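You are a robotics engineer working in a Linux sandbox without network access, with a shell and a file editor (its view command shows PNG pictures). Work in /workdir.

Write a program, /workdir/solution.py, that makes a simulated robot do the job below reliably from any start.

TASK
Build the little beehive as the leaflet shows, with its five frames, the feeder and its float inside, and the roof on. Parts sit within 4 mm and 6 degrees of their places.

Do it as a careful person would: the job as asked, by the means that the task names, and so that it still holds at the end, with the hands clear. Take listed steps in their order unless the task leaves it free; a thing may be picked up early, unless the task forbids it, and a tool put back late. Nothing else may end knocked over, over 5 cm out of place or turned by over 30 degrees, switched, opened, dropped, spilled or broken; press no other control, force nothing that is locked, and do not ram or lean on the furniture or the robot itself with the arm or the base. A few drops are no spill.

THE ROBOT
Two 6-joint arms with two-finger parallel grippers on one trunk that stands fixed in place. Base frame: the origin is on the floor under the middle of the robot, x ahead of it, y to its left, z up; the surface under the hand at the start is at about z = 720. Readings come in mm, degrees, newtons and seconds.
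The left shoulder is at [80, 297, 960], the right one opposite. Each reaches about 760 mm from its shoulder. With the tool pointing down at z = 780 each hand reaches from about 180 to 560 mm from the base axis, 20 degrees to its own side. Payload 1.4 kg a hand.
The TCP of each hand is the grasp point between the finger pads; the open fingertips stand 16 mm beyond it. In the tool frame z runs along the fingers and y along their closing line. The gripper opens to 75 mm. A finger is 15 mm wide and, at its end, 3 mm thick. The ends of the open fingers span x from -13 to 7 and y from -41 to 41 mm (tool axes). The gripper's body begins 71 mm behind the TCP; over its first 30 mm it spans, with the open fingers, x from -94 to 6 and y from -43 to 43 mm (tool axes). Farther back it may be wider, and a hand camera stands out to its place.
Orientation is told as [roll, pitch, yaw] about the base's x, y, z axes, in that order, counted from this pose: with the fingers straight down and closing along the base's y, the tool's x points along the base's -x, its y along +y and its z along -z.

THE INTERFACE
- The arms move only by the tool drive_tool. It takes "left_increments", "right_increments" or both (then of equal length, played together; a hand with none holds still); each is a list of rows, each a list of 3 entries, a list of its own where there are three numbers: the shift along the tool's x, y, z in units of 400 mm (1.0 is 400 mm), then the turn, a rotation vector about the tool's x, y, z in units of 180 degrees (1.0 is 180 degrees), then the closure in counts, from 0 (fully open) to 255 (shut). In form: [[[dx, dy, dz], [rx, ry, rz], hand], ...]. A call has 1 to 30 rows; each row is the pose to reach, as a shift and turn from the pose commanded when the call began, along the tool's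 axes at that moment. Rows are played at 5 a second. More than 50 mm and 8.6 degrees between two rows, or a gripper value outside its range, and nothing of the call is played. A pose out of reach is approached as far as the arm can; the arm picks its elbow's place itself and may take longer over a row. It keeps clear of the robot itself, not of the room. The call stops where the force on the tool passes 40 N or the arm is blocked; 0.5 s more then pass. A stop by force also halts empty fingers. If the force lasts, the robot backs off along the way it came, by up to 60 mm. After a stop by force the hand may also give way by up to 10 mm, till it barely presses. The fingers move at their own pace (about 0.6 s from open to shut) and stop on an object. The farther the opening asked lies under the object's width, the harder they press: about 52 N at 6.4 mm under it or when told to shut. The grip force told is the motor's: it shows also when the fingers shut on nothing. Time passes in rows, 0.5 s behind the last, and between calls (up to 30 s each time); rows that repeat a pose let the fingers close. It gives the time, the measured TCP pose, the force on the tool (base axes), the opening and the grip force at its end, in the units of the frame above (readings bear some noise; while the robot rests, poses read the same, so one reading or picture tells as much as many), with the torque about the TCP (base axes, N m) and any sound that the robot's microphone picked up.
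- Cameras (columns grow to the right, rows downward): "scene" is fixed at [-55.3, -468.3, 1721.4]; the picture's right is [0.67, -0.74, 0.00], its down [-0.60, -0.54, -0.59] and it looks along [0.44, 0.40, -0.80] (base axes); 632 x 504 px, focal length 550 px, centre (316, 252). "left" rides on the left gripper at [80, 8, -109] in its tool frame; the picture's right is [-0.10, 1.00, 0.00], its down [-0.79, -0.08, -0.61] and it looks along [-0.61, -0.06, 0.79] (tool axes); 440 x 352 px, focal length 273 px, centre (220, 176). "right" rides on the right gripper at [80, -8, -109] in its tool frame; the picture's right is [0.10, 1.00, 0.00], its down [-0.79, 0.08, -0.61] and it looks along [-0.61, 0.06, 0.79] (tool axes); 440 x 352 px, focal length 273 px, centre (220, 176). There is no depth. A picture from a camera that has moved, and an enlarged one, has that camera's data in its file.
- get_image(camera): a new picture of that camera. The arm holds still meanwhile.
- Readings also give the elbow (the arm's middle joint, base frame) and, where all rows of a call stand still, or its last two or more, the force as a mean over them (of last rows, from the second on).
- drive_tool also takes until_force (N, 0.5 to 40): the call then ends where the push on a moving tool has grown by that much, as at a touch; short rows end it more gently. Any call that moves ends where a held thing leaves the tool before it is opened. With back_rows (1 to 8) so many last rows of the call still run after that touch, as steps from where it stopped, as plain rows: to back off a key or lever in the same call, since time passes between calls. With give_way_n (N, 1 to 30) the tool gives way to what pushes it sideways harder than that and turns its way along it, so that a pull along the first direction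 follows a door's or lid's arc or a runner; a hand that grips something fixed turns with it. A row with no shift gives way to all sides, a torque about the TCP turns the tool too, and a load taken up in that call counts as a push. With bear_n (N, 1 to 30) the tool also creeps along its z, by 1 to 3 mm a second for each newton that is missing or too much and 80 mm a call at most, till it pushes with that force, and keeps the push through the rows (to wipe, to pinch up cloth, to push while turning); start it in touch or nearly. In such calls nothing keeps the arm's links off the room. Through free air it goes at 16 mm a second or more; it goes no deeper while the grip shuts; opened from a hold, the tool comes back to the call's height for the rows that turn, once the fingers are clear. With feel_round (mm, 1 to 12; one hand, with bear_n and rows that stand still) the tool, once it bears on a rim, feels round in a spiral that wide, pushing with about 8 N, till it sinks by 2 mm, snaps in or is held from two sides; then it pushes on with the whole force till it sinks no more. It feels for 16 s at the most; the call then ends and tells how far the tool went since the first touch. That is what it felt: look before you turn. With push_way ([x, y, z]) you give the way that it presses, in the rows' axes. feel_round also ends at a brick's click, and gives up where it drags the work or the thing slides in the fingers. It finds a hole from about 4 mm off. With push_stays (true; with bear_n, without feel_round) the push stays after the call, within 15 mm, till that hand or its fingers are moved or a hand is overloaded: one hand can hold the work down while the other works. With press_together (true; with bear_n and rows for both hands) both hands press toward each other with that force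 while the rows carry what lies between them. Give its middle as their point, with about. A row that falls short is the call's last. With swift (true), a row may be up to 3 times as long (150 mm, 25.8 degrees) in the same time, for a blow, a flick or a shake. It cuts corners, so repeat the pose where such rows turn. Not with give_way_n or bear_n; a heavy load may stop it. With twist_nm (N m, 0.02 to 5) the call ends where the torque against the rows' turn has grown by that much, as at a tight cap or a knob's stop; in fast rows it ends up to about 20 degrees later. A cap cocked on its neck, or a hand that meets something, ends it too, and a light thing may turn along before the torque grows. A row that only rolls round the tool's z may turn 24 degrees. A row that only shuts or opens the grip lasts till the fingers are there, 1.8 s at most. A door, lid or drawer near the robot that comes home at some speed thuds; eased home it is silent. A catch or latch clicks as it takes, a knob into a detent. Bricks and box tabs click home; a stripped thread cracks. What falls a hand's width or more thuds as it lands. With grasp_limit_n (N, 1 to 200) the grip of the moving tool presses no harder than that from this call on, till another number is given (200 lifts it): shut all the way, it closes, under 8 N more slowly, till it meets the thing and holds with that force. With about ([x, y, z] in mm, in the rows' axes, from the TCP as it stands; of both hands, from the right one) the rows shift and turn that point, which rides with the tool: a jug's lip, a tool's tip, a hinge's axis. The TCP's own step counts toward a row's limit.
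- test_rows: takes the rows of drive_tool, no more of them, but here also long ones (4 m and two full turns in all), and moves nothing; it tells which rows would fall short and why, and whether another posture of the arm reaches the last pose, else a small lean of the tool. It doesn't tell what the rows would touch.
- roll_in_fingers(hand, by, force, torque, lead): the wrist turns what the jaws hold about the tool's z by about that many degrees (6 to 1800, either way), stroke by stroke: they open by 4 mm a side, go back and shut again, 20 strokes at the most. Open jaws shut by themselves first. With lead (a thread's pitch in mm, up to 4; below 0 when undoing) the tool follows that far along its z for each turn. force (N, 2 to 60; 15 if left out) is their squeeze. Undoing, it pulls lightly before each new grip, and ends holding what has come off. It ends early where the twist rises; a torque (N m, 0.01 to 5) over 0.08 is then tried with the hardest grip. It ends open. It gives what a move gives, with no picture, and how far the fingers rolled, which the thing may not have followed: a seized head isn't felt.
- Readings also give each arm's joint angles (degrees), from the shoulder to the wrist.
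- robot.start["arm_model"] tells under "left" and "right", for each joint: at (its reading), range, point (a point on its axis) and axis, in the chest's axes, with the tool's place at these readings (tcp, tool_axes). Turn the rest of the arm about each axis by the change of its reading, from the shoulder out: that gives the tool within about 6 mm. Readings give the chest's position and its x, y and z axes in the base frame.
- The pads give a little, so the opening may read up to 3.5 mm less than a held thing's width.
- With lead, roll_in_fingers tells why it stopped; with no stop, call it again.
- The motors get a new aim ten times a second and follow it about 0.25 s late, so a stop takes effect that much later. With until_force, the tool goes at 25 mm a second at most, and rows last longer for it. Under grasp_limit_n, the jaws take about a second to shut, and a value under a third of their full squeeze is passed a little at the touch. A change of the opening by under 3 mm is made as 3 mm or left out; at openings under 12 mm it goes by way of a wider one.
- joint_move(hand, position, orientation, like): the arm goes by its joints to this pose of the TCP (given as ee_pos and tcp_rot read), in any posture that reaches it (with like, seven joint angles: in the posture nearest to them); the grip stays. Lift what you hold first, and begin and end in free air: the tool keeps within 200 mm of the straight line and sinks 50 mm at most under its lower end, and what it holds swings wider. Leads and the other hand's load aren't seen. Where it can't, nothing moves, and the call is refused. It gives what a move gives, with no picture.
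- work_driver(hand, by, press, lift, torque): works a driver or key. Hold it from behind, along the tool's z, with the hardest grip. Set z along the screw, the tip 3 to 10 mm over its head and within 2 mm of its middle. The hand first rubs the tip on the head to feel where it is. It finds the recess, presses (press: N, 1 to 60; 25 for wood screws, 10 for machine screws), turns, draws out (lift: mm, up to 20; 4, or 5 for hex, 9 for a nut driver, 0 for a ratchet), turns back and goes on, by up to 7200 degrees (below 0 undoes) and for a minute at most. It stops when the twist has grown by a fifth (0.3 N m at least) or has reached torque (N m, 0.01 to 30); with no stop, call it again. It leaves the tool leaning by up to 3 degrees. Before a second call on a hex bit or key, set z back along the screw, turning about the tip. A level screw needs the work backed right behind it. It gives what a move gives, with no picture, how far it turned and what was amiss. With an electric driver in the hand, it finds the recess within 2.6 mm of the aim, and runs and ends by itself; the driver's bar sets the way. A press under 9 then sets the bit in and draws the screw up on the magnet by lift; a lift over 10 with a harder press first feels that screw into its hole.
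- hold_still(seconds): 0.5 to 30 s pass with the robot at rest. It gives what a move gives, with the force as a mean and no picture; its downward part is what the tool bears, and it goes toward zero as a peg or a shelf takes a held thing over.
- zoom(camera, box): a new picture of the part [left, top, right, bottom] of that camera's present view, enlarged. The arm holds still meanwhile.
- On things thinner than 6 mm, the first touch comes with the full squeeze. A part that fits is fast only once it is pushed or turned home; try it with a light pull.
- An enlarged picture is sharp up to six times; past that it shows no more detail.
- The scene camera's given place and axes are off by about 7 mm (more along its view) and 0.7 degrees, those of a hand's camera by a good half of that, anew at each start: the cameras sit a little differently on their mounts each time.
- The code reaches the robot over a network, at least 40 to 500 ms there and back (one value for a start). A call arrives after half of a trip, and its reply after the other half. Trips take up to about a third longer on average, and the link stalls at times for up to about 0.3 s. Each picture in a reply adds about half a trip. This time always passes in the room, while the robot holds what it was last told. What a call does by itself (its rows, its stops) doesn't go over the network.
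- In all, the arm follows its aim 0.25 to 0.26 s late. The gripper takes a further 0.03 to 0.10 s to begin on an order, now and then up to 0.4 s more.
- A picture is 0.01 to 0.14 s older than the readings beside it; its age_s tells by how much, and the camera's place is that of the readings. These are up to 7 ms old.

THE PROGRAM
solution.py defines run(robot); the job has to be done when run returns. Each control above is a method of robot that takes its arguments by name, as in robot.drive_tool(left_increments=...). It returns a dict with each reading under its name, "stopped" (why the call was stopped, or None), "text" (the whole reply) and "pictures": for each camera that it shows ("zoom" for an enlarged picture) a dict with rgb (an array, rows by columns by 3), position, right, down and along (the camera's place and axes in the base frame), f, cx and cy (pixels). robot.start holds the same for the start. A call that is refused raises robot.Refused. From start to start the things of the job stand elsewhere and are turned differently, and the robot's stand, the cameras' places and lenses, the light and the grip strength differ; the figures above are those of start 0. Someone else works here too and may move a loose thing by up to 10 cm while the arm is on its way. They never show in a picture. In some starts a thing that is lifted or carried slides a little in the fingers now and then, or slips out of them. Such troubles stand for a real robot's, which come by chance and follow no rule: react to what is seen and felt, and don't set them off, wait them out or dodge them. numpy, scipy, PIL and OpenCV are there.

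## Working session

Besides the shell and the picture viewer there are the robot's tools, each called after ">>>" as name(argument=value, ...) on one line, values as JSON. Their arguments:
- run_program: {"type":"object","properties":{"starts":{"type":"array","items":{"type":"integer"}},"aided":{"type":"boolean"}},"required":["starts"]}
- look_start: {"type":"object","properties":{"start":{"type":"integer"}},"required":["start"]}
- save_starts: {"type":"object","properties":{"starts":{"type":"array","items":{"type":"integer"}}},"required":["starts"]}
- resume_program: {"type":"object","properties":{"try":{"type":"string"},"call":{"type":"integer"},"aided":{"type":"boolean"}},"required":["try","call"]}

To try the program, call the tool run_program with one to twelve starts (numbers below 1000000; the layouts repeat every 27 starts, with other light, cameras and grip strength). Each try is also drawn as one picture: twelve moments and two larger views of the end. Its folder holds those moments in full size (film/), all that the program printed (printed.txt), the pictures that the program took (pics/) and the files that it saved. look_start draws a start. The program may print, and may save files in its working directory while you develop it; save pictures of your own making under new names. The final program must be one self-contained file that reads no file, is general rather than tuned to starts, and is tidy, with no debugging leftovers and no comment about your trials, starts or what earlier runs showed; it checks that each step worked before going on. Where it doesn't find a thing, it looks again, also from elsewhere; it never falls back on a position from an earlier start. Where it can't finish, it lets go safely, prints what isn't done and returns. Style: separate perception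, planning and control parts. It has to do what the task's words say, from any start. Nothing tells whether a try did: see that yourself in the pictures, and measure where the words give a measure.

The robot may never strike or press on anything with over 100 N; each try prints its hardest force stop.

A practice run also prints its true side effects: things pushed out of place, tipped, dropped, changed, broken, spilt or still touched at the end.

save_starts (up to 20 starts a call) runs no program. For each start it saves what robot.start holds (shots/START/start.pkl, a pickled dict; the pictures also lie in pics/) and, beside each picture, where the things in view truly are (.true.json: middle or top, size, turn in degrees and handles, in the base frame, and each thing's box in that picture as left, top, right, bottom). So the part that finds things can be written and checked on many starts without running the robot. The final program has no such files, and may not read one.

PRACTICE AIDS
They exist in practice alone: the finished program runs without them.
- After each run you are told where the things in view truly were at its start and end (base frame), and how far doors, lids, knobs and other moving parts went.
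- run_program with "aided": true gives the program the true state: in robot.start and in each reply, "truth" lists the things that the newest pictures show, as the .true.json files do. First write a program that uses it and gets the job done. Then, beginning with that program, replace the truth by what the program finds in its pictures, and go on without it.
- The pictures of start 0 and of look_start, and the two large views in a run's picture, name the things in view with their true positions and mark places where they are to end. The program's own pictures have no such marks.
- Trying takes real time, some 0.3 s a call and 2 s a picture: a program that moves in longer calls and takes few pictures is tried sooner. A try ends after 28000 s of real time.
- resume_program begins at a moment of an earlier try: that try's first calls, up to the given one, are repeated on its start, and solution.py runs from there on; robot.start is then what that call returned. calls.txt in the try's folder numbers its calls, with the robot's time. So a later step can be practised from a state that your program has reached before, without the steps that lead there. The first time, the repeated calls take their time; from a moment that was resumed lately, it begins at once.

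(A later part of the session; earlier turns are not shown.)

```bash
cd /workdir; cat src/mc_build.py
```

```text
from mb_handle import *

# ======================================================================================
# Control 4: the job
# ======================================================================================


class Builder:
    def __init__(self, robot):
        self.belief = Belief(robot.start)
        self.eyes = Eyes(robot, self.belief)
        self.hands = {side: Hand(robot, self.belief, side) for side in SIDES}
        self.scout = Scout(self.belief, self.eyes, self.hands)
        self.handler = Handler(self.belief, self.eyes, self.scout)
        self.things, self.floor = self.belief.things, self.belief.things["floor"]
        self.placed = {}  # for each part in the hive: its place, the way round that it was set in
        self.homes = {}  # for each part taken: its parent and local pose when it last stood outside the hive
        self.failed = []  # the transfers that came to nothing in this step
        self.shunned = {step.name: [] for step in STEPS}

    # ---- setting a part in

    def target(self, step, pose):
        """Where a pose of the plan (hive axes) truly lies, given how the guides of this step sit in the hive."""
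        if not step.guides:
            return self.floor.pose @ pose
        plans = np.array([self.placed[name] for name in step.guides])
        actual = [inv(self.floor.pose) @ self.things[name].pose @ inv(plan) for name, plan in zip(step.guides, plans)]
        if len(actual) == 1:
            guided = actual[0] @ pose
        else:
            lugs = np.array([[pose[0, 3], plan[1, 3], pose[2, 3]] for plan in plans])
            back, front = (moved(T, lug) - lug for T, lug in zip(actual, lugs))
            skew = np.arctan2(front[0] - back[0], lugs[0, 1] - lugs[1, 1]) / DEG
            guided = shift(*(back + front) * (0.5, 0, 0.5)) @ pose @ turn("z", skew)
        return self.floor.pose @ shift(*np.clip((pose - guided)[:2, 3], -step.leeway, step.leeway)) @ guided

    def offset(self, step):
        """How far (mm, degrees) a part is from its place."""
        thing = self.things[step.name]
        if step.name not in self.placed or thing.lost or self.floor not in thing.line:
            return np.inf, np.inf
        place, middle = self.floor.pose @ self.placed[step.name], shift(*thing.shape.middle)
        if step.name == "cork":
            return gap(place @ middle, thing.pose @ middle)[0], np.arccos(min(thing.pose[2, 2], 1)) / DEG
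        distance, angle = gap(place @ middle, thing.pose @ middle)
        return distance, angle - 4 * (KIND[step.name] == "runner")  # a runner that leans is righted before the frames go in

    def unsettle(self, share):
        """The parts in the hive may have shifted by this share of their play, and the long walls with all that hangs between them."""
        parts = [self.things[name] for name in self.placed if self.floor in self.things[name].line]
        for part in parts:
            self.belief.loosen(part, share * spread(*PLAY[KIND[part.name]]))
        sliding = [part for part in parts if KIND[part.name] in ("back wall", "front wall", "frame", "feeder")]
        self.belief.loosen_alike(sliding, share * self.floor.pose[:3, 0])

    def plan(self, step):
        thing = self.things[step.name]
        spins = step.spins
        if self.floor in thing.line:
            spins = np.array([min(spins, key=lambda spin: gap(self.floor.pose @ step.entry @ spin, thing.pose)[1])])
        plan = plan_transfer(self.belief, thing, step.grips, self.floor.pose @ step.entry @ spins, np.zeros(len(spins)), step.stroke, self.failed)
        return plan, plan and spins[plan.target]

    def take(self, thing, plan, stage=None):
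        """Has the other hand make way, and takes a thing as planned."""
        way = plan.way[::max(1, len(plan.way) // 8)] + plan.way[-1:]
        keep_off = [part for tool in way for part in arm_shapes(plan.side, tool, 40) + [(thing.shape, tool @ inv(plan.held))]]
        self.handler.clear_for(plan.side, keep_off, stage)
        if self.floor not in thing.line:
            self.homes[thing] = thing.parent, thing.local
        self.failed.append(plan)
        try:
            self.handler.take(self.hands[plan.side], thing, plan)
        except Missed:
            self.look_again(self.hands[plan.side], thing)
            raise
        if stage is not None and self.handler.watcher is None:
            self.handler.clear_for(plan.side, keep_off, stage)

    def right_block(self, hand):
        """Pushes the top of the leaning block toward the wall with the shut fingertips, so that it drops home."""
        tips = inv(self.floor.pose) @ hand.pose @ shift(0, 0, 16)

        def at(y, z):
            return self.floor.pose @ shift(-tips[0, 3], y - tips[1, 3], z - tips[2, 3]) @ tips @ shift(0, 0, -16)

        hand.grip(0)
        hand.move((at(-115, 62), hand.SLOW))
        hand.learn(0.7)
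        hand.move((at(-115, 60), hand.SLOW), (at(-113, 42), hand.SLOW), (at(-99, 42), hand.CREEP), (at(-108, 44), hand.CREEP),
                  (at(-112, 85), hand.SLOW), jolt=0.1)

    def leans(self, step, cameras, in_doubt):
        """Whether pictures show a runner leaning away from its wall, as far as its slot lets it."""
        runner = self.things[step.name]
        upright = inv(runner.parent.pose) @ self.target(step, self.placed[step.name])
        upright[0, 3] = runner.local[0, 3]
        leaning = upright @ turn("x", 5.5 * np.sign(step.place[1, 3] * self.placed[step.name][1, 1]))
        guesses = [(runner.parent, pose, spread(*PLAY["runner"])) for pose in (upright, leaning)[::-1 if in_doubt else 1]]
        self.eyes.choose([self.eyes.take(camera, surrounds(runner, 35)) for camera in cameras], runner, guesses)
        log("lean", step.name, "%.1f" % gap(upright, runner.local)[1])
        return gap(upright, runner.local)[1] > 2.8

    def right_runner(self, step):
        """Pushes a leaning runner upright with the shut fingertips."""
        runner, cameras = self.things[step.name], (*SIDES, "scene")
        for attempt in range(3):
            if not self.leans(step, cameras, in_doubt=attempt == 0):
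                return
            options = [(cost - ease(slack), side, grip) for side, *free in grasps_at_hand(self.belief, runner, BESIDE_RUNNER)
                       for grip, slack, cost in zip(*free)]
            if not options:
                return
            _, side, grip = min(options)
            hand, tool, cameras = self.hands[side], BESIDE_RUNNER.held[grip], (side, "scene")
            self.handler.clear_for(side, ())
            self.handler.reach(hand, runner, tool, BESIDE_RUNNER)
            pushed = self.target(step, self.placed[step.name]) @ shift(0, -np.sign(tool[1, 3]) * RUNNER_GAP, 0) @ tool
            hand.move((pushed, (1.5, 1.5)), (pushed, hand.CREEP), (lifted(runner.pose @ tool, 3), hand.CREEP), (lifted(pushed, HOVER), hand.SLOW))

    def creep(self, step):
        """How far a step's guides have crept from their places (hive axes)."""
        crept = [(inv(self.floor.pose) @ self.things[name].pose - self.placed[name])[:3, 3] for name in step.guides]
        return step.loose * np.sum(crept, axis=0) / max(len(crept), 1)

    def centre_guides(self, hand, step, berth):
        """Draws a step's guides back to their places by the held part that sits in them."""
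        way = -self.creep(step) / np.linalg.norm(self.creep(step))
        for _ in range(4):
            raised = lifted(berth.entry(), 2.5) @ inv(hand.load.local)
            hand.move((shift(*self.floor.pose[:3, :3] @ (way - self.creep(step))) @ raised, hand.CREEP), jolt=0.1)
            hand.learn(0.7)
            self.unsettle(0.7)
            self.handler.look(hand, berth, 0.1)
            log("crept", self.creep(step), tw(inv(self.floor.pose @ step.place) @ hand.load.pose))
            if way @ self.creep(step) > -0.7:
                break
        self.handler.align(hand, berth, 1, 1.2)
        self.handler.seat(hand, berth)

    def check_place(self, hand, step, released):
        """Looks whether a part has come to rest in its seat, or where it was let go (hive axes)."""
        thing, play = self.things[step.name], spread(*PLAY[KIND[step.name]])
        parent = self.things[step.guides[0]] if len(step.guides) == 1 and step.name != "roof" else self.floor
        seat = self.target(step, self.placed[step.name])
        seat = seat @ step_within(twist_of(inv(seat) @ self.floor.pose @ released), play)
        self.eyes.loosen(self.floor, 0.1)
        self.unsettle(0.4)
        self.handler.refind(hand, thing, [(parent, inv(parent.pose) @ seat, play), (self.floor, released, spread(2, 3))], step.name == "float")
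        log("placed", tw(inv(self.floor.pose @ self.placed[step.name]) @ thing.pose))

    def install(self, step):
        thing = self.things[step.name]
        plan, spin = self.plan(step)
        if plan is None:
            self.shunned[step.name].append(self.floor.pose)
            raise NoWay(f"no way to bring the {step.name} to its place")
        self.unsettle(0.4)
        log("plan", step.name, plan.side, plan.grip)
        hand = self.hands[plan.side]
        berth = Berth(self.floor, lambda: self.target(step, step.entry) @ spin, step.stroke, step.rims, step.entry is step.place)
        moments = [lifted(berth.entry(), rim) for rim, _ in step.rims[:1]] + [berth.entry()]
        self.take(thing, plan, Stage(self.belief, plan.side, thing, plan.held, moments, step.grips.width))
        self.handler.set_down(hand, berth)
        if np.abs(self.creep(step)).max() > 1.4:
            self.centre_guides(hand, step, berth)
        if KIND[step.name] == "runner":
            self.handler.let_go(hand, self.floor, 11, shift(*-4.5 * np.sign(step.place[1, 3]) * self.floor.pose[:3, 1]))
        else:
            self.handler.let_go(hand, self.floor, 5 if step.name in ("entrance block", "float") else 10)
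        self.placed[step.name], released = step.place @ spin, thing.local
        if step.name != "entrance block":
            return self.check_place(hand, step, released)
        for _ in range(3):
            self.right_block(hand)
            self.check_place(hand, step, released)
            if not 4 < self.offset(step)[1] < 35:
                return

    # ---- making room

    def is_easy(self, step, slack=6):
        plan = self.plan(step)[0]
        return plan is not None and self.belief.arms[plan.side].slack(np.array(plan.way[-2:])).min() > slack

    def would_be_easy(self, step, spot, site):
        """Whether a step would be easy with its part lying near this spot and the hive at this site."""
        thing, results = self.things[step.name], []
        before = thing.local, self.floor.local
        for error in (-4, 4):
            thing.local, self.floor.local = spot @ shift(0, error), site
            results.append(all(results) and self.is_easy(step))
        thing.local, self.floor.local = before
        return all(results)

    def set_aside(self, step, path):
        """Takes a part out of the hive's path, if possible to a spot from which its step will be easy."""
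        thing = self.things[step.name]
        spots, costs, handy = spots_aside(self.belief, step, path)
        suits = functools.cache(lambda k: handy[k] and self.would_be_easy(step, spots[k], path[-1]))
        for grips in rough_grips(self.belief, thing):
            transfer = functools.partial(plan_transfer, self.belief, thing, grips, spots, costs, HOVER, self.failed)
            plan = transfer(suits) or transfer()
            if plan is not None:
                break
        else:
            self.shunned[step.name].append(self.floor.pose)
            raise NoWay(f"no way to set the {step.name} aside")
        log("aside", step.name, plan.side, plan.grip, spots[plan.target][:2, 3])
        self.take(thing, plan)
        self.handler.set_on_bench(self.hands[plan.side], spots[plan.target], grips.opening - grips.width)
        self.failed.pop()

    def slide(self, step, path):
        """Slides the hive along a path to a step's site, with a new grip wherever the arm's reach ends."""
        while len(path) > 1:
            plan = plan_slide(self.belief, path)
            if plan is None:
                self.shunned[step.name].append(path[-1])
                raise NoWay("no way to slide the hive")
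            side, handle, grips, grasp, reach = plan
            hand = self.hands[side]
            self.handler.clear_for(side, ())
            self.handler.grasp(hand, handle, inv(handle.pose) @ self.floor.pose @ grasp, grips)
            grasp = inv(self.floor.pose) @ hand.pose
            through = hand.drag([T @ grasp for a, b in itertools.pairwise(path[:reach]) for T in between(a, b, 10, 5.5)])
            self.handler.stand(self.floor, hand.pose @ inv(grasp), 0.6)
            self.unsettle(1.0)
            hand.grip(grips.opening)
            hand.rise(HOVER)
            self.handler.sight(hand, self.floor)
            log("slid", handle.name, tw(inv(path[reach - 1]) @ self.floor.pose))
            if not through:
                raise Jammed("the hive has caught on something")
            path = path[reach - 1:]

    def prepare(self, steps):
        """Moves the hive and small parts as needed for the first of these steps and those after it."""
        if steps[0].name in (STEPS[0].name, "crown board") or not self.is_easy(steps[0]):
            path, aside = Sites(self.belief, self.shunned).choose(steps)
            log("site", len(path), np.r_[path[-1][:2, 3], yaw_of(path[-1])], [a.name for a in aside])
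            for step in steps:
                if self.things[step.name] in aside:
                    self.set_aside(step, path)
            self.slide(steps[0], path)
            for slack in (6, 0):  # one hand may have to pass the part on to the other
                if steps[0].name in ROUGH_GRIPS and not self.is_easy(steps[0], slack):
                    self.set_aside(steps[0], self.floor.pose[None])

    # ---- when something goes wrong

    def look_again(self, hand, thing):
        """Doubts the place of a part that the fingers have missed."""
        hand.rise(HOVER)
        hand.learn(1.0)
        if self.floor in thing.line:
            self.check_place(hand, STEP[thing.name], inv(self.floor.pose) @ thing.pose)
        elif thing.parent is None:
            self.belief.lose(thing, fallen=thing.name in SMALL)

    def stand_up(self, thing):
        """Turns a part that has toppled back upright, a quarter turn at a time at the most."""
        for _ in range(7):
            if not isinstance(thing.shape, Toppled):
                return
            found = plan_turn(self.belief, thing, self.failed)
            if found is None:
                break
            plan, shape, T, spot = found
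            log("turn", thing.name, plan.side, plan.grip, shape.bounds[1].round(), tw(spot))
            self.take(thing, plan)
            self.belief.reframe(thing, shape, T)
            self.homes[thing], thing.fallen = (None, spot), True
            self.handler.set_on_bench(self.hands[plan.side], spot, 22)
            self.failed.pop()
            self.scout.confirm(thing, plan.side)
            if thing.lost:
                self.scout.locate([thing])
        raise NoWay(f"no way to stand the {thing.name} up")

    def put_back(self, hand):
        """Returns the load to its rack, or to where it lay on the bench."""
        rack, local = self.homes[hand.load]
        if rack is None:
            return self.handler.set_on_bench(hand, local, 14)
        slot, depth = shift(0, local[1, 3], RACK_SEAT) @ turn("z", 180 * (local[0, 0] < 0)), rack.shape.bounds[1, 2] - RACK_SEAT
        self.handler.set_down(hand, Berth(rack, lambda: rack.pose @ slot, depth + 16, [(depth, 1)]))
        self.handler.let_go(hand, rack, 10)

    def find_dropped(self, hand):
        """Looks for the load that has slipped out: in its place or caught above it, back in its rack, or on the bench below."""
        thing, hand.load = hand.load, None
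        step, (rack, local) = STEP[thing.name], self.homes[thing]
        self.belief.attach(thing, None)
        hand.rise(20)
        spin = min(step.spins, key=lambda spin: gap(self.floor.pose @ step.place @ spin, thing.pose)[1])
        away = np.linalg.norm((thing.pose - self.floor.pose @ step.place)[:2, 3])
        guesses, dark = [], thing.name == "float" and away < 8
        if away < 130:
            self.placed[step.name] = step.place @ spin
            stops = [step.place] + [lifted(step.entry, rim) for rim, _ in step.rims or [(3, 0)]]
            guesses += [(self.floor, stop @ spin, spread(3, 3)) for stop in stops]
        if rack is not None:
            guesses += [(rack, local @ shift(0, 0, abs(tilt)) @ turn("y", tilt), spread(3, 3)) for tilt in (0, 6, -6)]
        elif thing.name not in SMALL:
            guesses += [(None, on_table(*thing.pose[:2, 3], yaw_of(thing.pose)), self.eyes.NUDGE + self.eyes.LEVEL)]
        if not guesses or isinstance(thing.shape, Toppled):
            return self.belief.lose(thing, fallen=True)
        self.belief.put(thing, *guesses[0])
        self.handler.refind(hand, thing, guesses, dark)
        log("NOTE refound", thing.name, thing.parent and thing.parent.name, tw(thing.local))

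    def recover(self):
        """Leaves both hands empty and clear, and every part found and upright."""
        for hand in self.hands.values():
            if hand.load is None and hand.pose[2, 3] < TABLE + POST_TOP + 20:
                if hand.closure == 255 and hand.opening > 2:
                    hand.grip(hand.opening + 10)
                hand.rise(HOVER)
                hand.learn(1.0)
            if hand.load is not None and not hand.has_dropped:
                with contextlib.suppress(Dropped):
                    self.put_back(hand)
            if hand.load is not None:
                self.find_dropped(hand)
        missing = [self.things[name] for name in LOOSE if self.things[name].lost]
        if missing:
            self.scout.locate(missing)
        for name in SMALL:
            self.stand_up(self.things[name])

    # ---- the steps in their order

    def do(self, step):
        """Sets a part in, again and again if need be, till it is seen to sit in its place."""
        self.failed, troubled = [], False
        for attempt in range(9):
            try:
                if troubled:
                    self.recover()
                troubled, (distance, angle) = False, self.offset(step)
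                if distance < (step.within if attempt < 3 else 3.8) and angle < 4.8:
                    return
                if attempt == 8 or (distance < 6 and self.plan(step)[0] is None):
                    break
                if self.floor not in self.things[step.name].line:
                    self.prepare([later for later in STEPS[STEPS.index(step):] if self.floor not in self.things[later.name].line])
                if step.name == "frame 1":
                    for name in step.guides:
                        self.right_runner(STEP[name])
                self.install(step)
                self.failed.clear()
            except Lost:
                raise
            except Trouble as trouble:
                print(trouble)
                if isinstance(trouble, (Moved, Dropped, Blocked)):
                    del self.failed[-1:]
                self.scout.elbow_room += 20 * isinstance(trouble, Blocked)
                troubled = True
        distance, angle = self.offset(step)
        if distance > 6 or angle > 9:
            raise Trouble(f"the {step.name} isn't in its place")
        print(f"the {step.name} stays {distance:.1f} mm and {angle:.1f} degrees from its place")

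    def build(self):
        self.scout.survey()
        for step in ORDER:
            self.do(step)

    def leave(self):
        """Leaves both hands empty and clear of the work, as far as that can be done."""
        for side, hand in self.hands.items():
            try:
                if hand.load is not None:
                    self.handler.lay_down(hand)
                hand.rise(HOVER)
                self.scout.park(side)
            except Trouble as trouble:
                print(trouble)


def run(robot):
    builder = Builder(robot)
    try:
        builder.build()
        print("the hive is built; mm from their places:", ", ".join(f"{step.name}: {builder.offset(step)[0]:.1f}" for step in STEPS))
    except (Trouble, robot.Refused, np.linalg.LinAlgError) as trouble:
        print(f"giving up, {trouble}; not done:", ", ".join(step.name for step in STEPS if builder.offset(step)[0] > 4))
    builder.leave()
```

```bash
cd /workdir; cat src/m1_base.py src/m2_shapes.py
```

```text
"""Builds the little beehive with two arms.

Parts of this file, in order: geometry, the kit's shapes, perception (belief, tracking, search),
planning, control, and the job itself. Units are mm, degrees (radians in twists) and seconds.
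"""
import contextlib
import functools
import itertools

import cv2
import numpy as np
from scipy import linalg, sparse
from scipy.sparse import csgraph

# ======================================================================================
# Geometry: poses are 4x4 matrices, twists are (shift, rotation vector)
# ======================================================================================

TABLE = 720.0
SIDES = ("left", "right")
DEG = np.pi / 180
UP = np.array([0.0, 0.0, 1.0])


def step(twist):
    T = np.eye(4)
    T[:3, :3] = cv2.Rodrigues(np.array(twist[3:], float))[0]
    T[:3, 3] = twist[:3]
    return T


def step_within(twist, limits):
    return step(np.clip(twist, -limits, limits))


def twist_of(T):
    R = T[:3, :3]
    axis = np.array([R[2, 1] - R[1, 2], R[0, 2] - R[2, 0], R[1, 0] - R[0, 1]]) / 2
    if np.trace(R) < 2.999:
        axis = cv2.Rodrigues(np.ascontiguousarray(R))[0].ravel()
    return np.r_[T[:3, 3], axis]


def shift(x=0.0, y=0.0, z=0.0):
    T = np.eye(4)
    T[:3, 3] = x, y, z
    return T


def turn(axis, degrees):
    """Turn about the axis 'x', 'y' or 'z'; an array of angles gives an array of poses."""
    i, j = {"x": (1, 2), "y": (2, 0), "z": (0, 1)}[axis]
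    angle = np.asarray(degrees, float) * DEG
    T = np.tile(np.eye(4), angle.shape + (1, 1))
    T[..., i, i] = T[..., j, j] = np.cos(angle)
    T[..., j, i] = np.sin(angle)
    T[..., i, j] = -np.sin(angle)
    return T


def inv(T):
    out = np.eye(4)
    out[:3, :3] = T[:3, :3].T
    out[:3, 3] = -T[:3, 3] @ T[:3, :3]
    return out


def moved(T, points):
    return np.asarray(points, float) @ T[:3, :3].T + T[:3, 3]


def adjoint(T):
    """Takes a twist in the axes of T to one in the base frame."""
    R, (x, y, z) = T[:3, :3], T[:3, 3]
    A = np.zeros((6, 6))
    A[:3, :3] = A[3:, 3:] = R
    A[:3, 3:] = np.array([[0, -z, y], [z, 0, -x], [-y, x, 0]]) @ R
    return A


def gap(A, B):
    """Distance (mm) and angle (degrees) between two poses."""
    twist = twist_of(inv(A) @ B)
    return np.linalg.norm(twist[:3]), np.linalg.norm(twist[3:]) / DEG


def between(A, B, mm, degrees):
    """Poses on the straight way from A (left out) to B, in steps of at most this size."""
    distance, angle = gap(A, B)
    count = max(1, int(np.ceil(max(distance / mm, angle / degrees))))
    twist = twist_of(inv(A) @ B)
    return [A @ step(twist * k / count) for k in range(1, count + 1)]


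def yaw_of(T):
    return np.arctan2(T[1, 0], T[0, 0]) / DEG


def on_table(x, y, yaw=0.0):
    """A pose on the table; arrays give an array of poses."""
    T = turn("z", yaw)
    T[..., 0, 3], T[..., 1, 3], T[..., 2, 3] = x, y, TABLE
    return T


def lifted(T, height):
    return shift(0, 0, height) @ T


DOWN = turn("y", 180)


def pose_from_reading(position, rpy):
    return shift(*position) @ turn("z", rpy[2]) @ turn("y", rpy[1]) @ turn("x", rpy[0]) @ DOWN


# The arm: each joint as (offset from the one before, axis); the fingers lie beside the roll axis.
UPPER_ARM, FOREARM, ELBOW_OFFSET, WRIST, HAND, HAND_OFFSET = 264.0, 245.0, 60.0, 73.9, 166.5, 44.0
JOINTS = (((0, 0, 0), "z"), ((20, 0, 0), "y"), ((0, 0, UPPER_ARM), "y"),
          ((-ELBOW_OFFSET, 0, FOREARM), "y"), ((0, 0, WRIST), "x"), ((0, 0, 0), "z"))
SHOULDER = {"left": np.array([60.0, 300.0, 960.0]), "right": np.array([60.0, -300.0, 960.0])}
JOINT_LOW = np.array([-110.0, -88.0, 26.0, -88.0, -88.0, -118.0])
JOINT_HIGH = np.array([110.0, 118.0, 175.0, 88.0, 88.0, 118.0])


def link_poses(base, angles):
    """The poses of the six links and, last, of the tool."""
    poses = [base]
    for (offset, axis), angle in zip(JOINTS, angles):
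        poses.append(poses[-1] @ shift(*offset) @ turn(axis, angle))
    return poses[1:] + [poses[-1] @ shift(HAND_OFFSET, 0, HAND)]


def tool_at(side, angles):
    return link_poses(shift(*SHOULDER[side]), angles)[-1]


def joint_angles(side, tool):
    """Joint angles for one tool pose or many; the arm is stretched toward what is out of reach."""
    across, fingers, position = (np.moveaxis(tool[..., :3, k], -1, 0) for k in (0, 2, 3))
    x, y, z = (position[k] - HAND * fingers[k] - HAND_OFFSET * across[k] - SHOULDER[side][k] for k in range(3))
    pan = np.arctan2(y, x)
    cos, sin = np.cos(pan), np.sin(pan)
    swing = np.arcsin(np.clip(sin * fingers[0] - cos * fingers[1], -1, 1))
    pitch = np.arctan2(cos * fingers[0] + sin * fingers[1], fingers[2]) % (2 * np.pi)
    out = np.hypot(x, y) - JOINTS[1][0][0] - WRIST * np.sin(pitch)
    up = z - WRIST * np.cos(pitch)
    lower = np.hypot(FOREARM, ELBOW_OFFSET)
    bend = np.arccos(np.clip((out ** 2 + up ** 2 - UPPER_ARM ** 2 - lower ** 2) / (2 * UPPER_ARM * lower), -1, 1))
    lift = np.arctan2(out, up) - np.arctan2(lower * np.sin(bend), UPPER_ARM + lower * np.cos(bend))
    elbow = bend + np.arctan2(ELBOW_OFFSET, FOREARM)
    radial, sideways = cos * across[0] + sin * across[1], cos * across[1] - sin * across[0]
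    roll = np.arctan2(np.cos(swing) * sideways + np.sin(swing) * (np.sin(pitch) * radial + np.cos(pitch) * across[2]),
                      np.cos(pitch) * radial - np.sin(pitch) * across[2])
    return np.stack([pan, lift, elbow, pitch - lift - elbow, swing, roll], -1) / DEG


def slack(angles):
    """How many degrees the tightest joint has left; the elbow's last ones count half, as they add little reach."""
    return np.minimum((angles - JOINT_LOW) * [1, 1, 0.5, 1, 1, 1], JOINT_HIGH - angles).min(-1)
from m1_base import *

# ======================================================================================
# Shapes of the kit and of the robot: unions of boxes. A part's origin is the middle of its
# foot, x runs along it, z is up. The hive's front is its -y side.
# ======================================================================================

# Colour of a top and of a side face as (red - green, blue - green, brightness), all logarithmic
# and counted from the table's colour, and the spread of the first two.
MATERIALS = {
    "table": ((0, 0, 0), (0, 0, -0.5), 0.045),
    "white": ((-0.04, 0.03, 0.33), (0, -0.02, -0.22), 0.05),
    "blue": ((-0.35, 0.34, -0.19), (-0.28, 0.30, -0.67), 0.08),
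    "wood": ((0.31, -0.23, -0.35), (0.34, -0.28, -0.72), 0.06),
    "pine": ((0.15, -0.35, 0.07), (0.19, -0.39, -0.54), 0.065),
    "cork": ((0.21, -0.31, 0.0), (0.24, -0.35, -0.55), 0.065),
    "comb": ((0.33, -0.84, -1.0), (0.33, -0.84, -1.3), 0.16),
    "green": ((-0.52, -0.30, -0.26), (-0.49, -0.38, -1.04), 0.11),
    "felt": ((-0.26, -0.11, -0.41), (-0.25, -0.11, -0.56), 0.055),
    "red": ((0.74, -0.05, -0.25), (0.75, -0.09, -0.65), 0.11),
    "steel": ((-0.05, 0.08, 0.1), (0.10, -0.07, -0.7), 0.13),
    "paint": ((-0.05, 0.11, -0.6), (-0.05, 0.11, -1.1), 0.07),
    "robot": ((-0.05, 0.09, -0.8), (-0.05, 0.09, -1.1), 0.07),
}
MATERIAL = {name: k for k, name in enumerate(MATERIALS)}
COLOUR = np.array([m[:2] for m in MATERIALS.values()], np.float32)
COLOUR_SPREAD = np.array([m[2] for m in MATERIALS.values()], np.float32)
SAMPLE_STEP = 1.5


class Shape:
    """Boxes, and samples of the edges that a camera can see on them."""

    def __init__(self, boxes, lines=None):
        spans = np.array([b[:3] for b in boxes], float)
        self.low, self.high = spans.min(2), spans.max(2)
        self.material = np.array([MATERIAL[b[3]] for b in boxes])
        self._enclose(np.r_[self.low, self.high])
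        runs = list(self._box_edges()) if lines is None else [self._line(*line) for line in lines]
        runs = [run for run in runs if len(run[0])]
        self.points = np.concatenate([run[0] for run in runs] + [np.zeros((0, 3))])
        self.along = np.concatenate([np.tile(run[1], (len(run[0]), 1)) for run in runs] + [np.zeros((0, 3))])
        self.edge = np.repeat(np.arange(len(runs)), [len(run[0]) for run in runs]).astype(int)

    def _enclose(self, points):
        self.bounds = np.array([points.min(0), points.max(0)])
        self.middle = self.bounds.mean(0)
        self.corners = np.array(list(itertools.product(*self.bounds.T)))

    @staticmethod
    def _line(a, b):
        a, b = np.array(a, float), np.array(b, float)
        length = np.linalg.norm(b - a)
        count = max(1, round(length / SAMPLE_STEP))
        return a + np.outer((np.arange(count) + 0.5) / count, b - a), (b - a) / length

    def _box_edges(self):
        """The stretches of the boxes' edges where the surface of the union bends."""
        for low, high in zip(self.low, self.high):
            for axis, su, sv in itertools.product(range(3), (-1, 1), (-1, 1)):
                u, v = np.eye(3)[(axis + 1) % 3] * su, np.eye(3)[(axis + 2) % 3] * sv
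                start = np.where(u + v > 0, high, low)
                points, along = self._line(start, np.where(np.arange(3) == axis, high, start))
                beside, other, across = (self.distance(points + 0.05 * d) <= 0 for d in (u - v, v - u, u + v))
                convex, concave = ~(beside | other | across), across & (beside != other)
                rounding = 0.15 * (u + v) * convex[:, None]
                yield (points - rounding)[convex | concave], along

    def distance(self, points):
        """Distance of points from the shape, below zero inside."""
        out = np.maximum(self.low - points[:, None], points[:, None] - self.high)
        return (np.linalg.norm(np.maximum(out, 0), axis=2) + np.minimum(out.max(2), 0)).min(1)

    def boxed(self, T):
        """The shape that holds the boxes and its pose, if this one has pose T."""
        return self, T


class Toppled(Shape):
    """A former shape, turned by a yaw and tipped over onto the bench with its top toward +x; axes are its former ones."""

    def __init__(self, former, tilt, yaw=0):
        T = turn("y", tilt) @ turn("z", yaw)
        self._enclose(moved(T, former.points))
        self.former, self.axes = former, shift(*-self.middle[:2], -self.bounds[0, 2]) @ T
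        self.points, self.along = moved(self.axes, former.points), former.along @ T[:3, :3].T
        self.edge, self.material = former.edge, former.material
        self._enclose(self.points)

    def distance(self, points):
        return self.former.distance(moved(inv(self.axes), points))

    def boxed(self, T):
        return self.former.boxed(T @ self.axes)


def block(half_x, half_y, z, material):
    return [((-half_x, half_x), (-half_y, half_y), z, material)]


def mirrored(boxes, axes):
    for axis in axes:
        k = "xy".index(axis)
        boxes = boxes + [b[:k] + ((-b[k][0], -b[k][1]),) + b[k + 1:] for b in boxes]
    return boxes


def ring(radius, z, sides=24):
    rim = moved_ring(radius, z, sides)
    return list(zip(rim, np.roll(rim, 1, axis=0)))


def moved_ring(radius, z, sides):
    return turn("z", np.arange(sides) * 360 / sides)[:, :3] @ [radius, 0, z, 1]


def disc(radius, z, material):
    return [b for a in np.arange(9, 90, 12) * DEG for b in block(radius * np.cos(a), radius * np.sin(a), z, material)]


FLOOR_TOP, POST_TOP, WALL_HEIGHT = 14.7, 129.7, 115.0
END_WALL_X, LONG_WALL_Y, SLOT_Y = 106.3, 76.3, 12.05
LEDGE_TOP, SLOT_BOTTOM, NOTCH_BOTTOM, LUG_BOTTOM = 87.9, 78.2, 20.0, 85.5


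def floor_boxes():
    z = (FLOOR_TOP, POST_TOP)
    post = [((101.3, 117), (71.3, 87), z, "wood"), ((95.4, 101.3), (81.7, 87), z, "wood"),
            ((111.7, 117), (65.4, 71.3), z, "wood"), ((95.4, 100.7), (65.4, 70.7), z, "wood")]
    holder = [((40.6, 47.9), (-101, -83.5), (FLOOR_TOP, 30.3), "wood"),
              ((34.3, 40.6), (-101, -95.9), (FLOOR_TOP, 30.3), "wood")]
    landing = [((-70, 70), (-125.2, -87), (0, FLOOR_TOP), "wood")]
    return block(117, 87, (0, FLOOR_TOP), "wood") + landing + mirrored(post, "xy") + mirrored(holder, "x")


def long_wall_boxes(material):
    z = (67.9, LEDGE_TOP)
    ledge = [((-92.5, 92.5), (-9.9, -5), z, "pine"), ((-92.5, 92.5), (-18, -14.2), z, "pine"),
             ((-90.7, 90.7), (-14.2, -9.9), (z[0], SLOT_BOTTOM), "pine")]
    return block(99, 5, (0, WALL_HEIGHT), material) + ledge + mirrored([((90.7, 92.5), (-14.2, -9.9), z, "pine")], "x")


def runner_boxes():
    teeth = [((max(-90, x - 7.2), min(90, x + 7.2)), (-1.9, 1.9), (NOTCH_BOTTOM, 30), "steel") for x in range(-90, 91, 30)]
    return block(90, 1.9, (0, NOTCH_BOTTOM), "steel") + teeth


SHAPES = {
    "floor": Shape(floor_boxes()),
    "end wall": Shape(block(69, 5, (0, WALL_HEIGHT), "white")),
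    "back wall": Shape(long_wall_boxes("white")),
    "front wall": Shape(long_wall_boxes("blue")),
    "entrance block": Shape(block(40, 6, (8.6, 30), "red") + mirrored([((10.2, 40), (-6, 6), (0, 8.6), "red")], "x")),
    "runner": Shape(runner_boxes()),
    "frame": Shape(block(69, 7, (LUG_BOTTOM, 93), "pine") + block(49, 1.5, (6, LUG_BOTTOM), "comb") + block(49, 7, (-0.5, 6), "pine")
                   + mirrored([((49, 55), (-10, 10), (-0.5, 84.6), "pine")], "x")),
    "feeder": Shape(block(52, 8, (0, 4), "green") + mirrored([((-54.3, 54.3), (8, 11), (0, 92.8), "green")], "y")
                    + mirrored([((52, 54.3), (-8, 8), (0, 92.8), "green"), ((54.3, 69), (-7, 7), (LUG_BOTTOM, 92.8), "green")], "x")),
    "float": Shape(block(48, 6, (0, 12), "pine")),
    "crown board": Shape(block(116, 86, (5.2, 11.2), "pine") + mirrored([((43.2, 56.8), (-60, 60), (11.2, 28), "wood")], "x")),
    "cork": Shape(disc(17, (11, 24), "cork") + disc(12, (0, 11), "cork"), ring(16.8, 23.9) + ring(16.8, 11.3) + ring(11.5, 0.4)),
    "roof": Shape(block(127, 97, (0, 48.5), "felt") + block(90, 9, (48.5, 68), "wood")),
    "wall rack": Shape([((-113, 113), (-13.7, 141.3), (0, 35.5), "wood")]),
    "runner rack": Shape([((-104, 104), (-10.5, 44), (0, 17.5), "wood")]),
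    "frame rack": Shape([((-69, 69), (-220.4, 18.7), (0, 17.3), "wood")]),
}

# The other ways in which a small part may lie after a fall.
SHAPES["cork leaning"] = Toppled(SHAPES["cork"], 60)
SHAPES["cork on its side"] = Toppled(SHAPES["cork"], 90)
SHAPES["cork upside down"] = Toppled(SHAPES["cork on its side"], 90)
SHAPES["entrance block on end"] = Toppled(SHAPES["entrance block"], 90)
SHAPES["entrance block upside down"] = Toppled(SHAPES["entrance block on end"], 90)
SHAPES["entrance block on its side"] = Toppled(SHAPES["entrance block on end"], 90, 90)

# How far a part strays in its seat (standard deviations: mm along, and degrees about, its axes).
PLAY = {
    "end wall": ((1.2, 0.3, 0.1), (0.25, 0.1, 0.2)), "back wall": ((1.2, 0.3, 0.1), (0.25, 0.1, 0.2)),
    "front wall": ((1.2, 0.3, 0.1), (0.25, 0.1, 0.2)), "entrance block": ((0.5, 0.9, 0.1), (0.5, 0.1, 0.8)),
    "runner": ((0.4, 0.3, 0.15), (1.0, 0.1, 0.1)), "frame": ((1.4, 0.6, 0.2), (0.4, 0.1, 0.5)),
    "feeder": ((1.4, 0.6, 0.2), (0.4, 0.1, 0.5)), "float": ((2.5, 1.2, 1), (0.5, 0.5, 1)),
    "crown board": ((1, 1, 0.2), (0.1, 0.1, 0.5)), "cork": ((0.7, 0.7, 0.5), (0.5, 0.5, 0.5)), "roof": ((2, 2, 0.5), (0.2, 0.2, 1)),
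}

# What stands in each rack: name, kind and the place of its slot.
RACKS = {
    "wall rack": [("back wall", "back wall", 0), ("front wall", "front wall", 53.1),
                  ("end wall 1", "end wall", 90.3), ("end wall 2", "end wall", 127.4)],
    "runner rack": [("runner 1", "runner", 0), ("runner 2", "runner", 33)],
    "frame rack": [(f"frame {k + 1}", "frame", -40.05 * k) for k in range(5)] + [("feeder", "feeder", -200.25)],
}
RACK_SEAT = 8.0
# Counted from the runner rack: the bench's front edge, its ends, and the space that is left to the leaflet and the props.
BENCH_FRONT, BENCH_ENDS = -250.0, (-925.0, 565.0)
BACKDROP = Shape([((125 + 0.45 * z, 600), (-560, 60), (z, z + 50), "table") for z in range(0, 300, 50)]
                 + [((230, 600), (-900, -560), (0, 300), "table")], [])
SMALL = ("entrance block", "float", "cork")
LOOSE = ("floor", "roof", "crown board") + SMALL
KIND = {name: kind for slots in RACKS.values() for name, kind, _ in slots} | {name: name for name in LOOSE}


def finger_thickness(height):
    return 3.2 + 0.21 * height if height < 28 else min(30.0, 9.1 + 0.5 * (height - 28))


def finger_shape(sign):
    """A finger in tool axes, counted from its pad: a stack of boxes, with its straight edges as lines."""
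    heights = (0, 2, 4, 7, 10, 14, 18, 23, 28, 35, 43, 52, 61, 75, 87)
    boxes = [((-6.5 - 0.95 * (a + b) / 2 if b <= 61 else -94, 6.5), (0, sign * finger_thickness((a + b) / 2)),
              (16 - b, 16 - a), "robot") for a, b in zip(heights, heights[1:])]
    return Shape(boxes, [])


FINGERS = {sign: finger_shape(sign) for sign in (-1, 1)}
PALM = Shape([((-94, 9), (-44, 44), (-105, -62), "robot"), ((-80, -8), (-36, 36), (-200, -105), "robot"),
              ((-150, -80), (-36, 36), (-200, -130), "robot"), ((-14, 72), (-10, 10), (-136, -116), "robot"),
              ((68, 102), (-24, 24), (-138, -103), "robot")], [])
LINKS = {1: Shape([((-40, 40), (-45, 45), (-45, UPPER_ARM + 40), "robot")], []),
         2: Shape([((-100, 35), (-45, 45), (-40, 60), "robot"), ((-92, -28), (-36, 36), (60, FOREARM + 35), "robot")], []),
         3: Shape([((-45, 45), (-45, 45), (-35, WRIST + 35), "robot")], [])}
PLATFORM_FRONT = 163.0
PLATFORM_BOX = [((-80, PLATFORM_FRONT), (-428, 428), (796, 859), "paint")]
PLATFORM = Shape(PLATFORM_BOX, [])
PLATFORM_EDGE = Shape(PLATFORM_BOX, [((PLATFORM_FRONT, -400, 858.9), (PLATFORM_FRONT, 400, 858.9))])
POSTS = Shape([((-72, -18), (-27, 27), (860, 1500), "robot")] + mirrored([((10, 110), (250, 350), (860, 1000), "robot")], "y"), [])
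TRUNK = [(PLATFORM, np.eye(4)), (POSTS, np.eye(4))]


def hand_shapes(tool, opening):
    return [(PALM, tool)] + [(FINGERS[sign], tool @ shift(0, sign * opening / 2, 0)) for sign in (-1, 1)]
```

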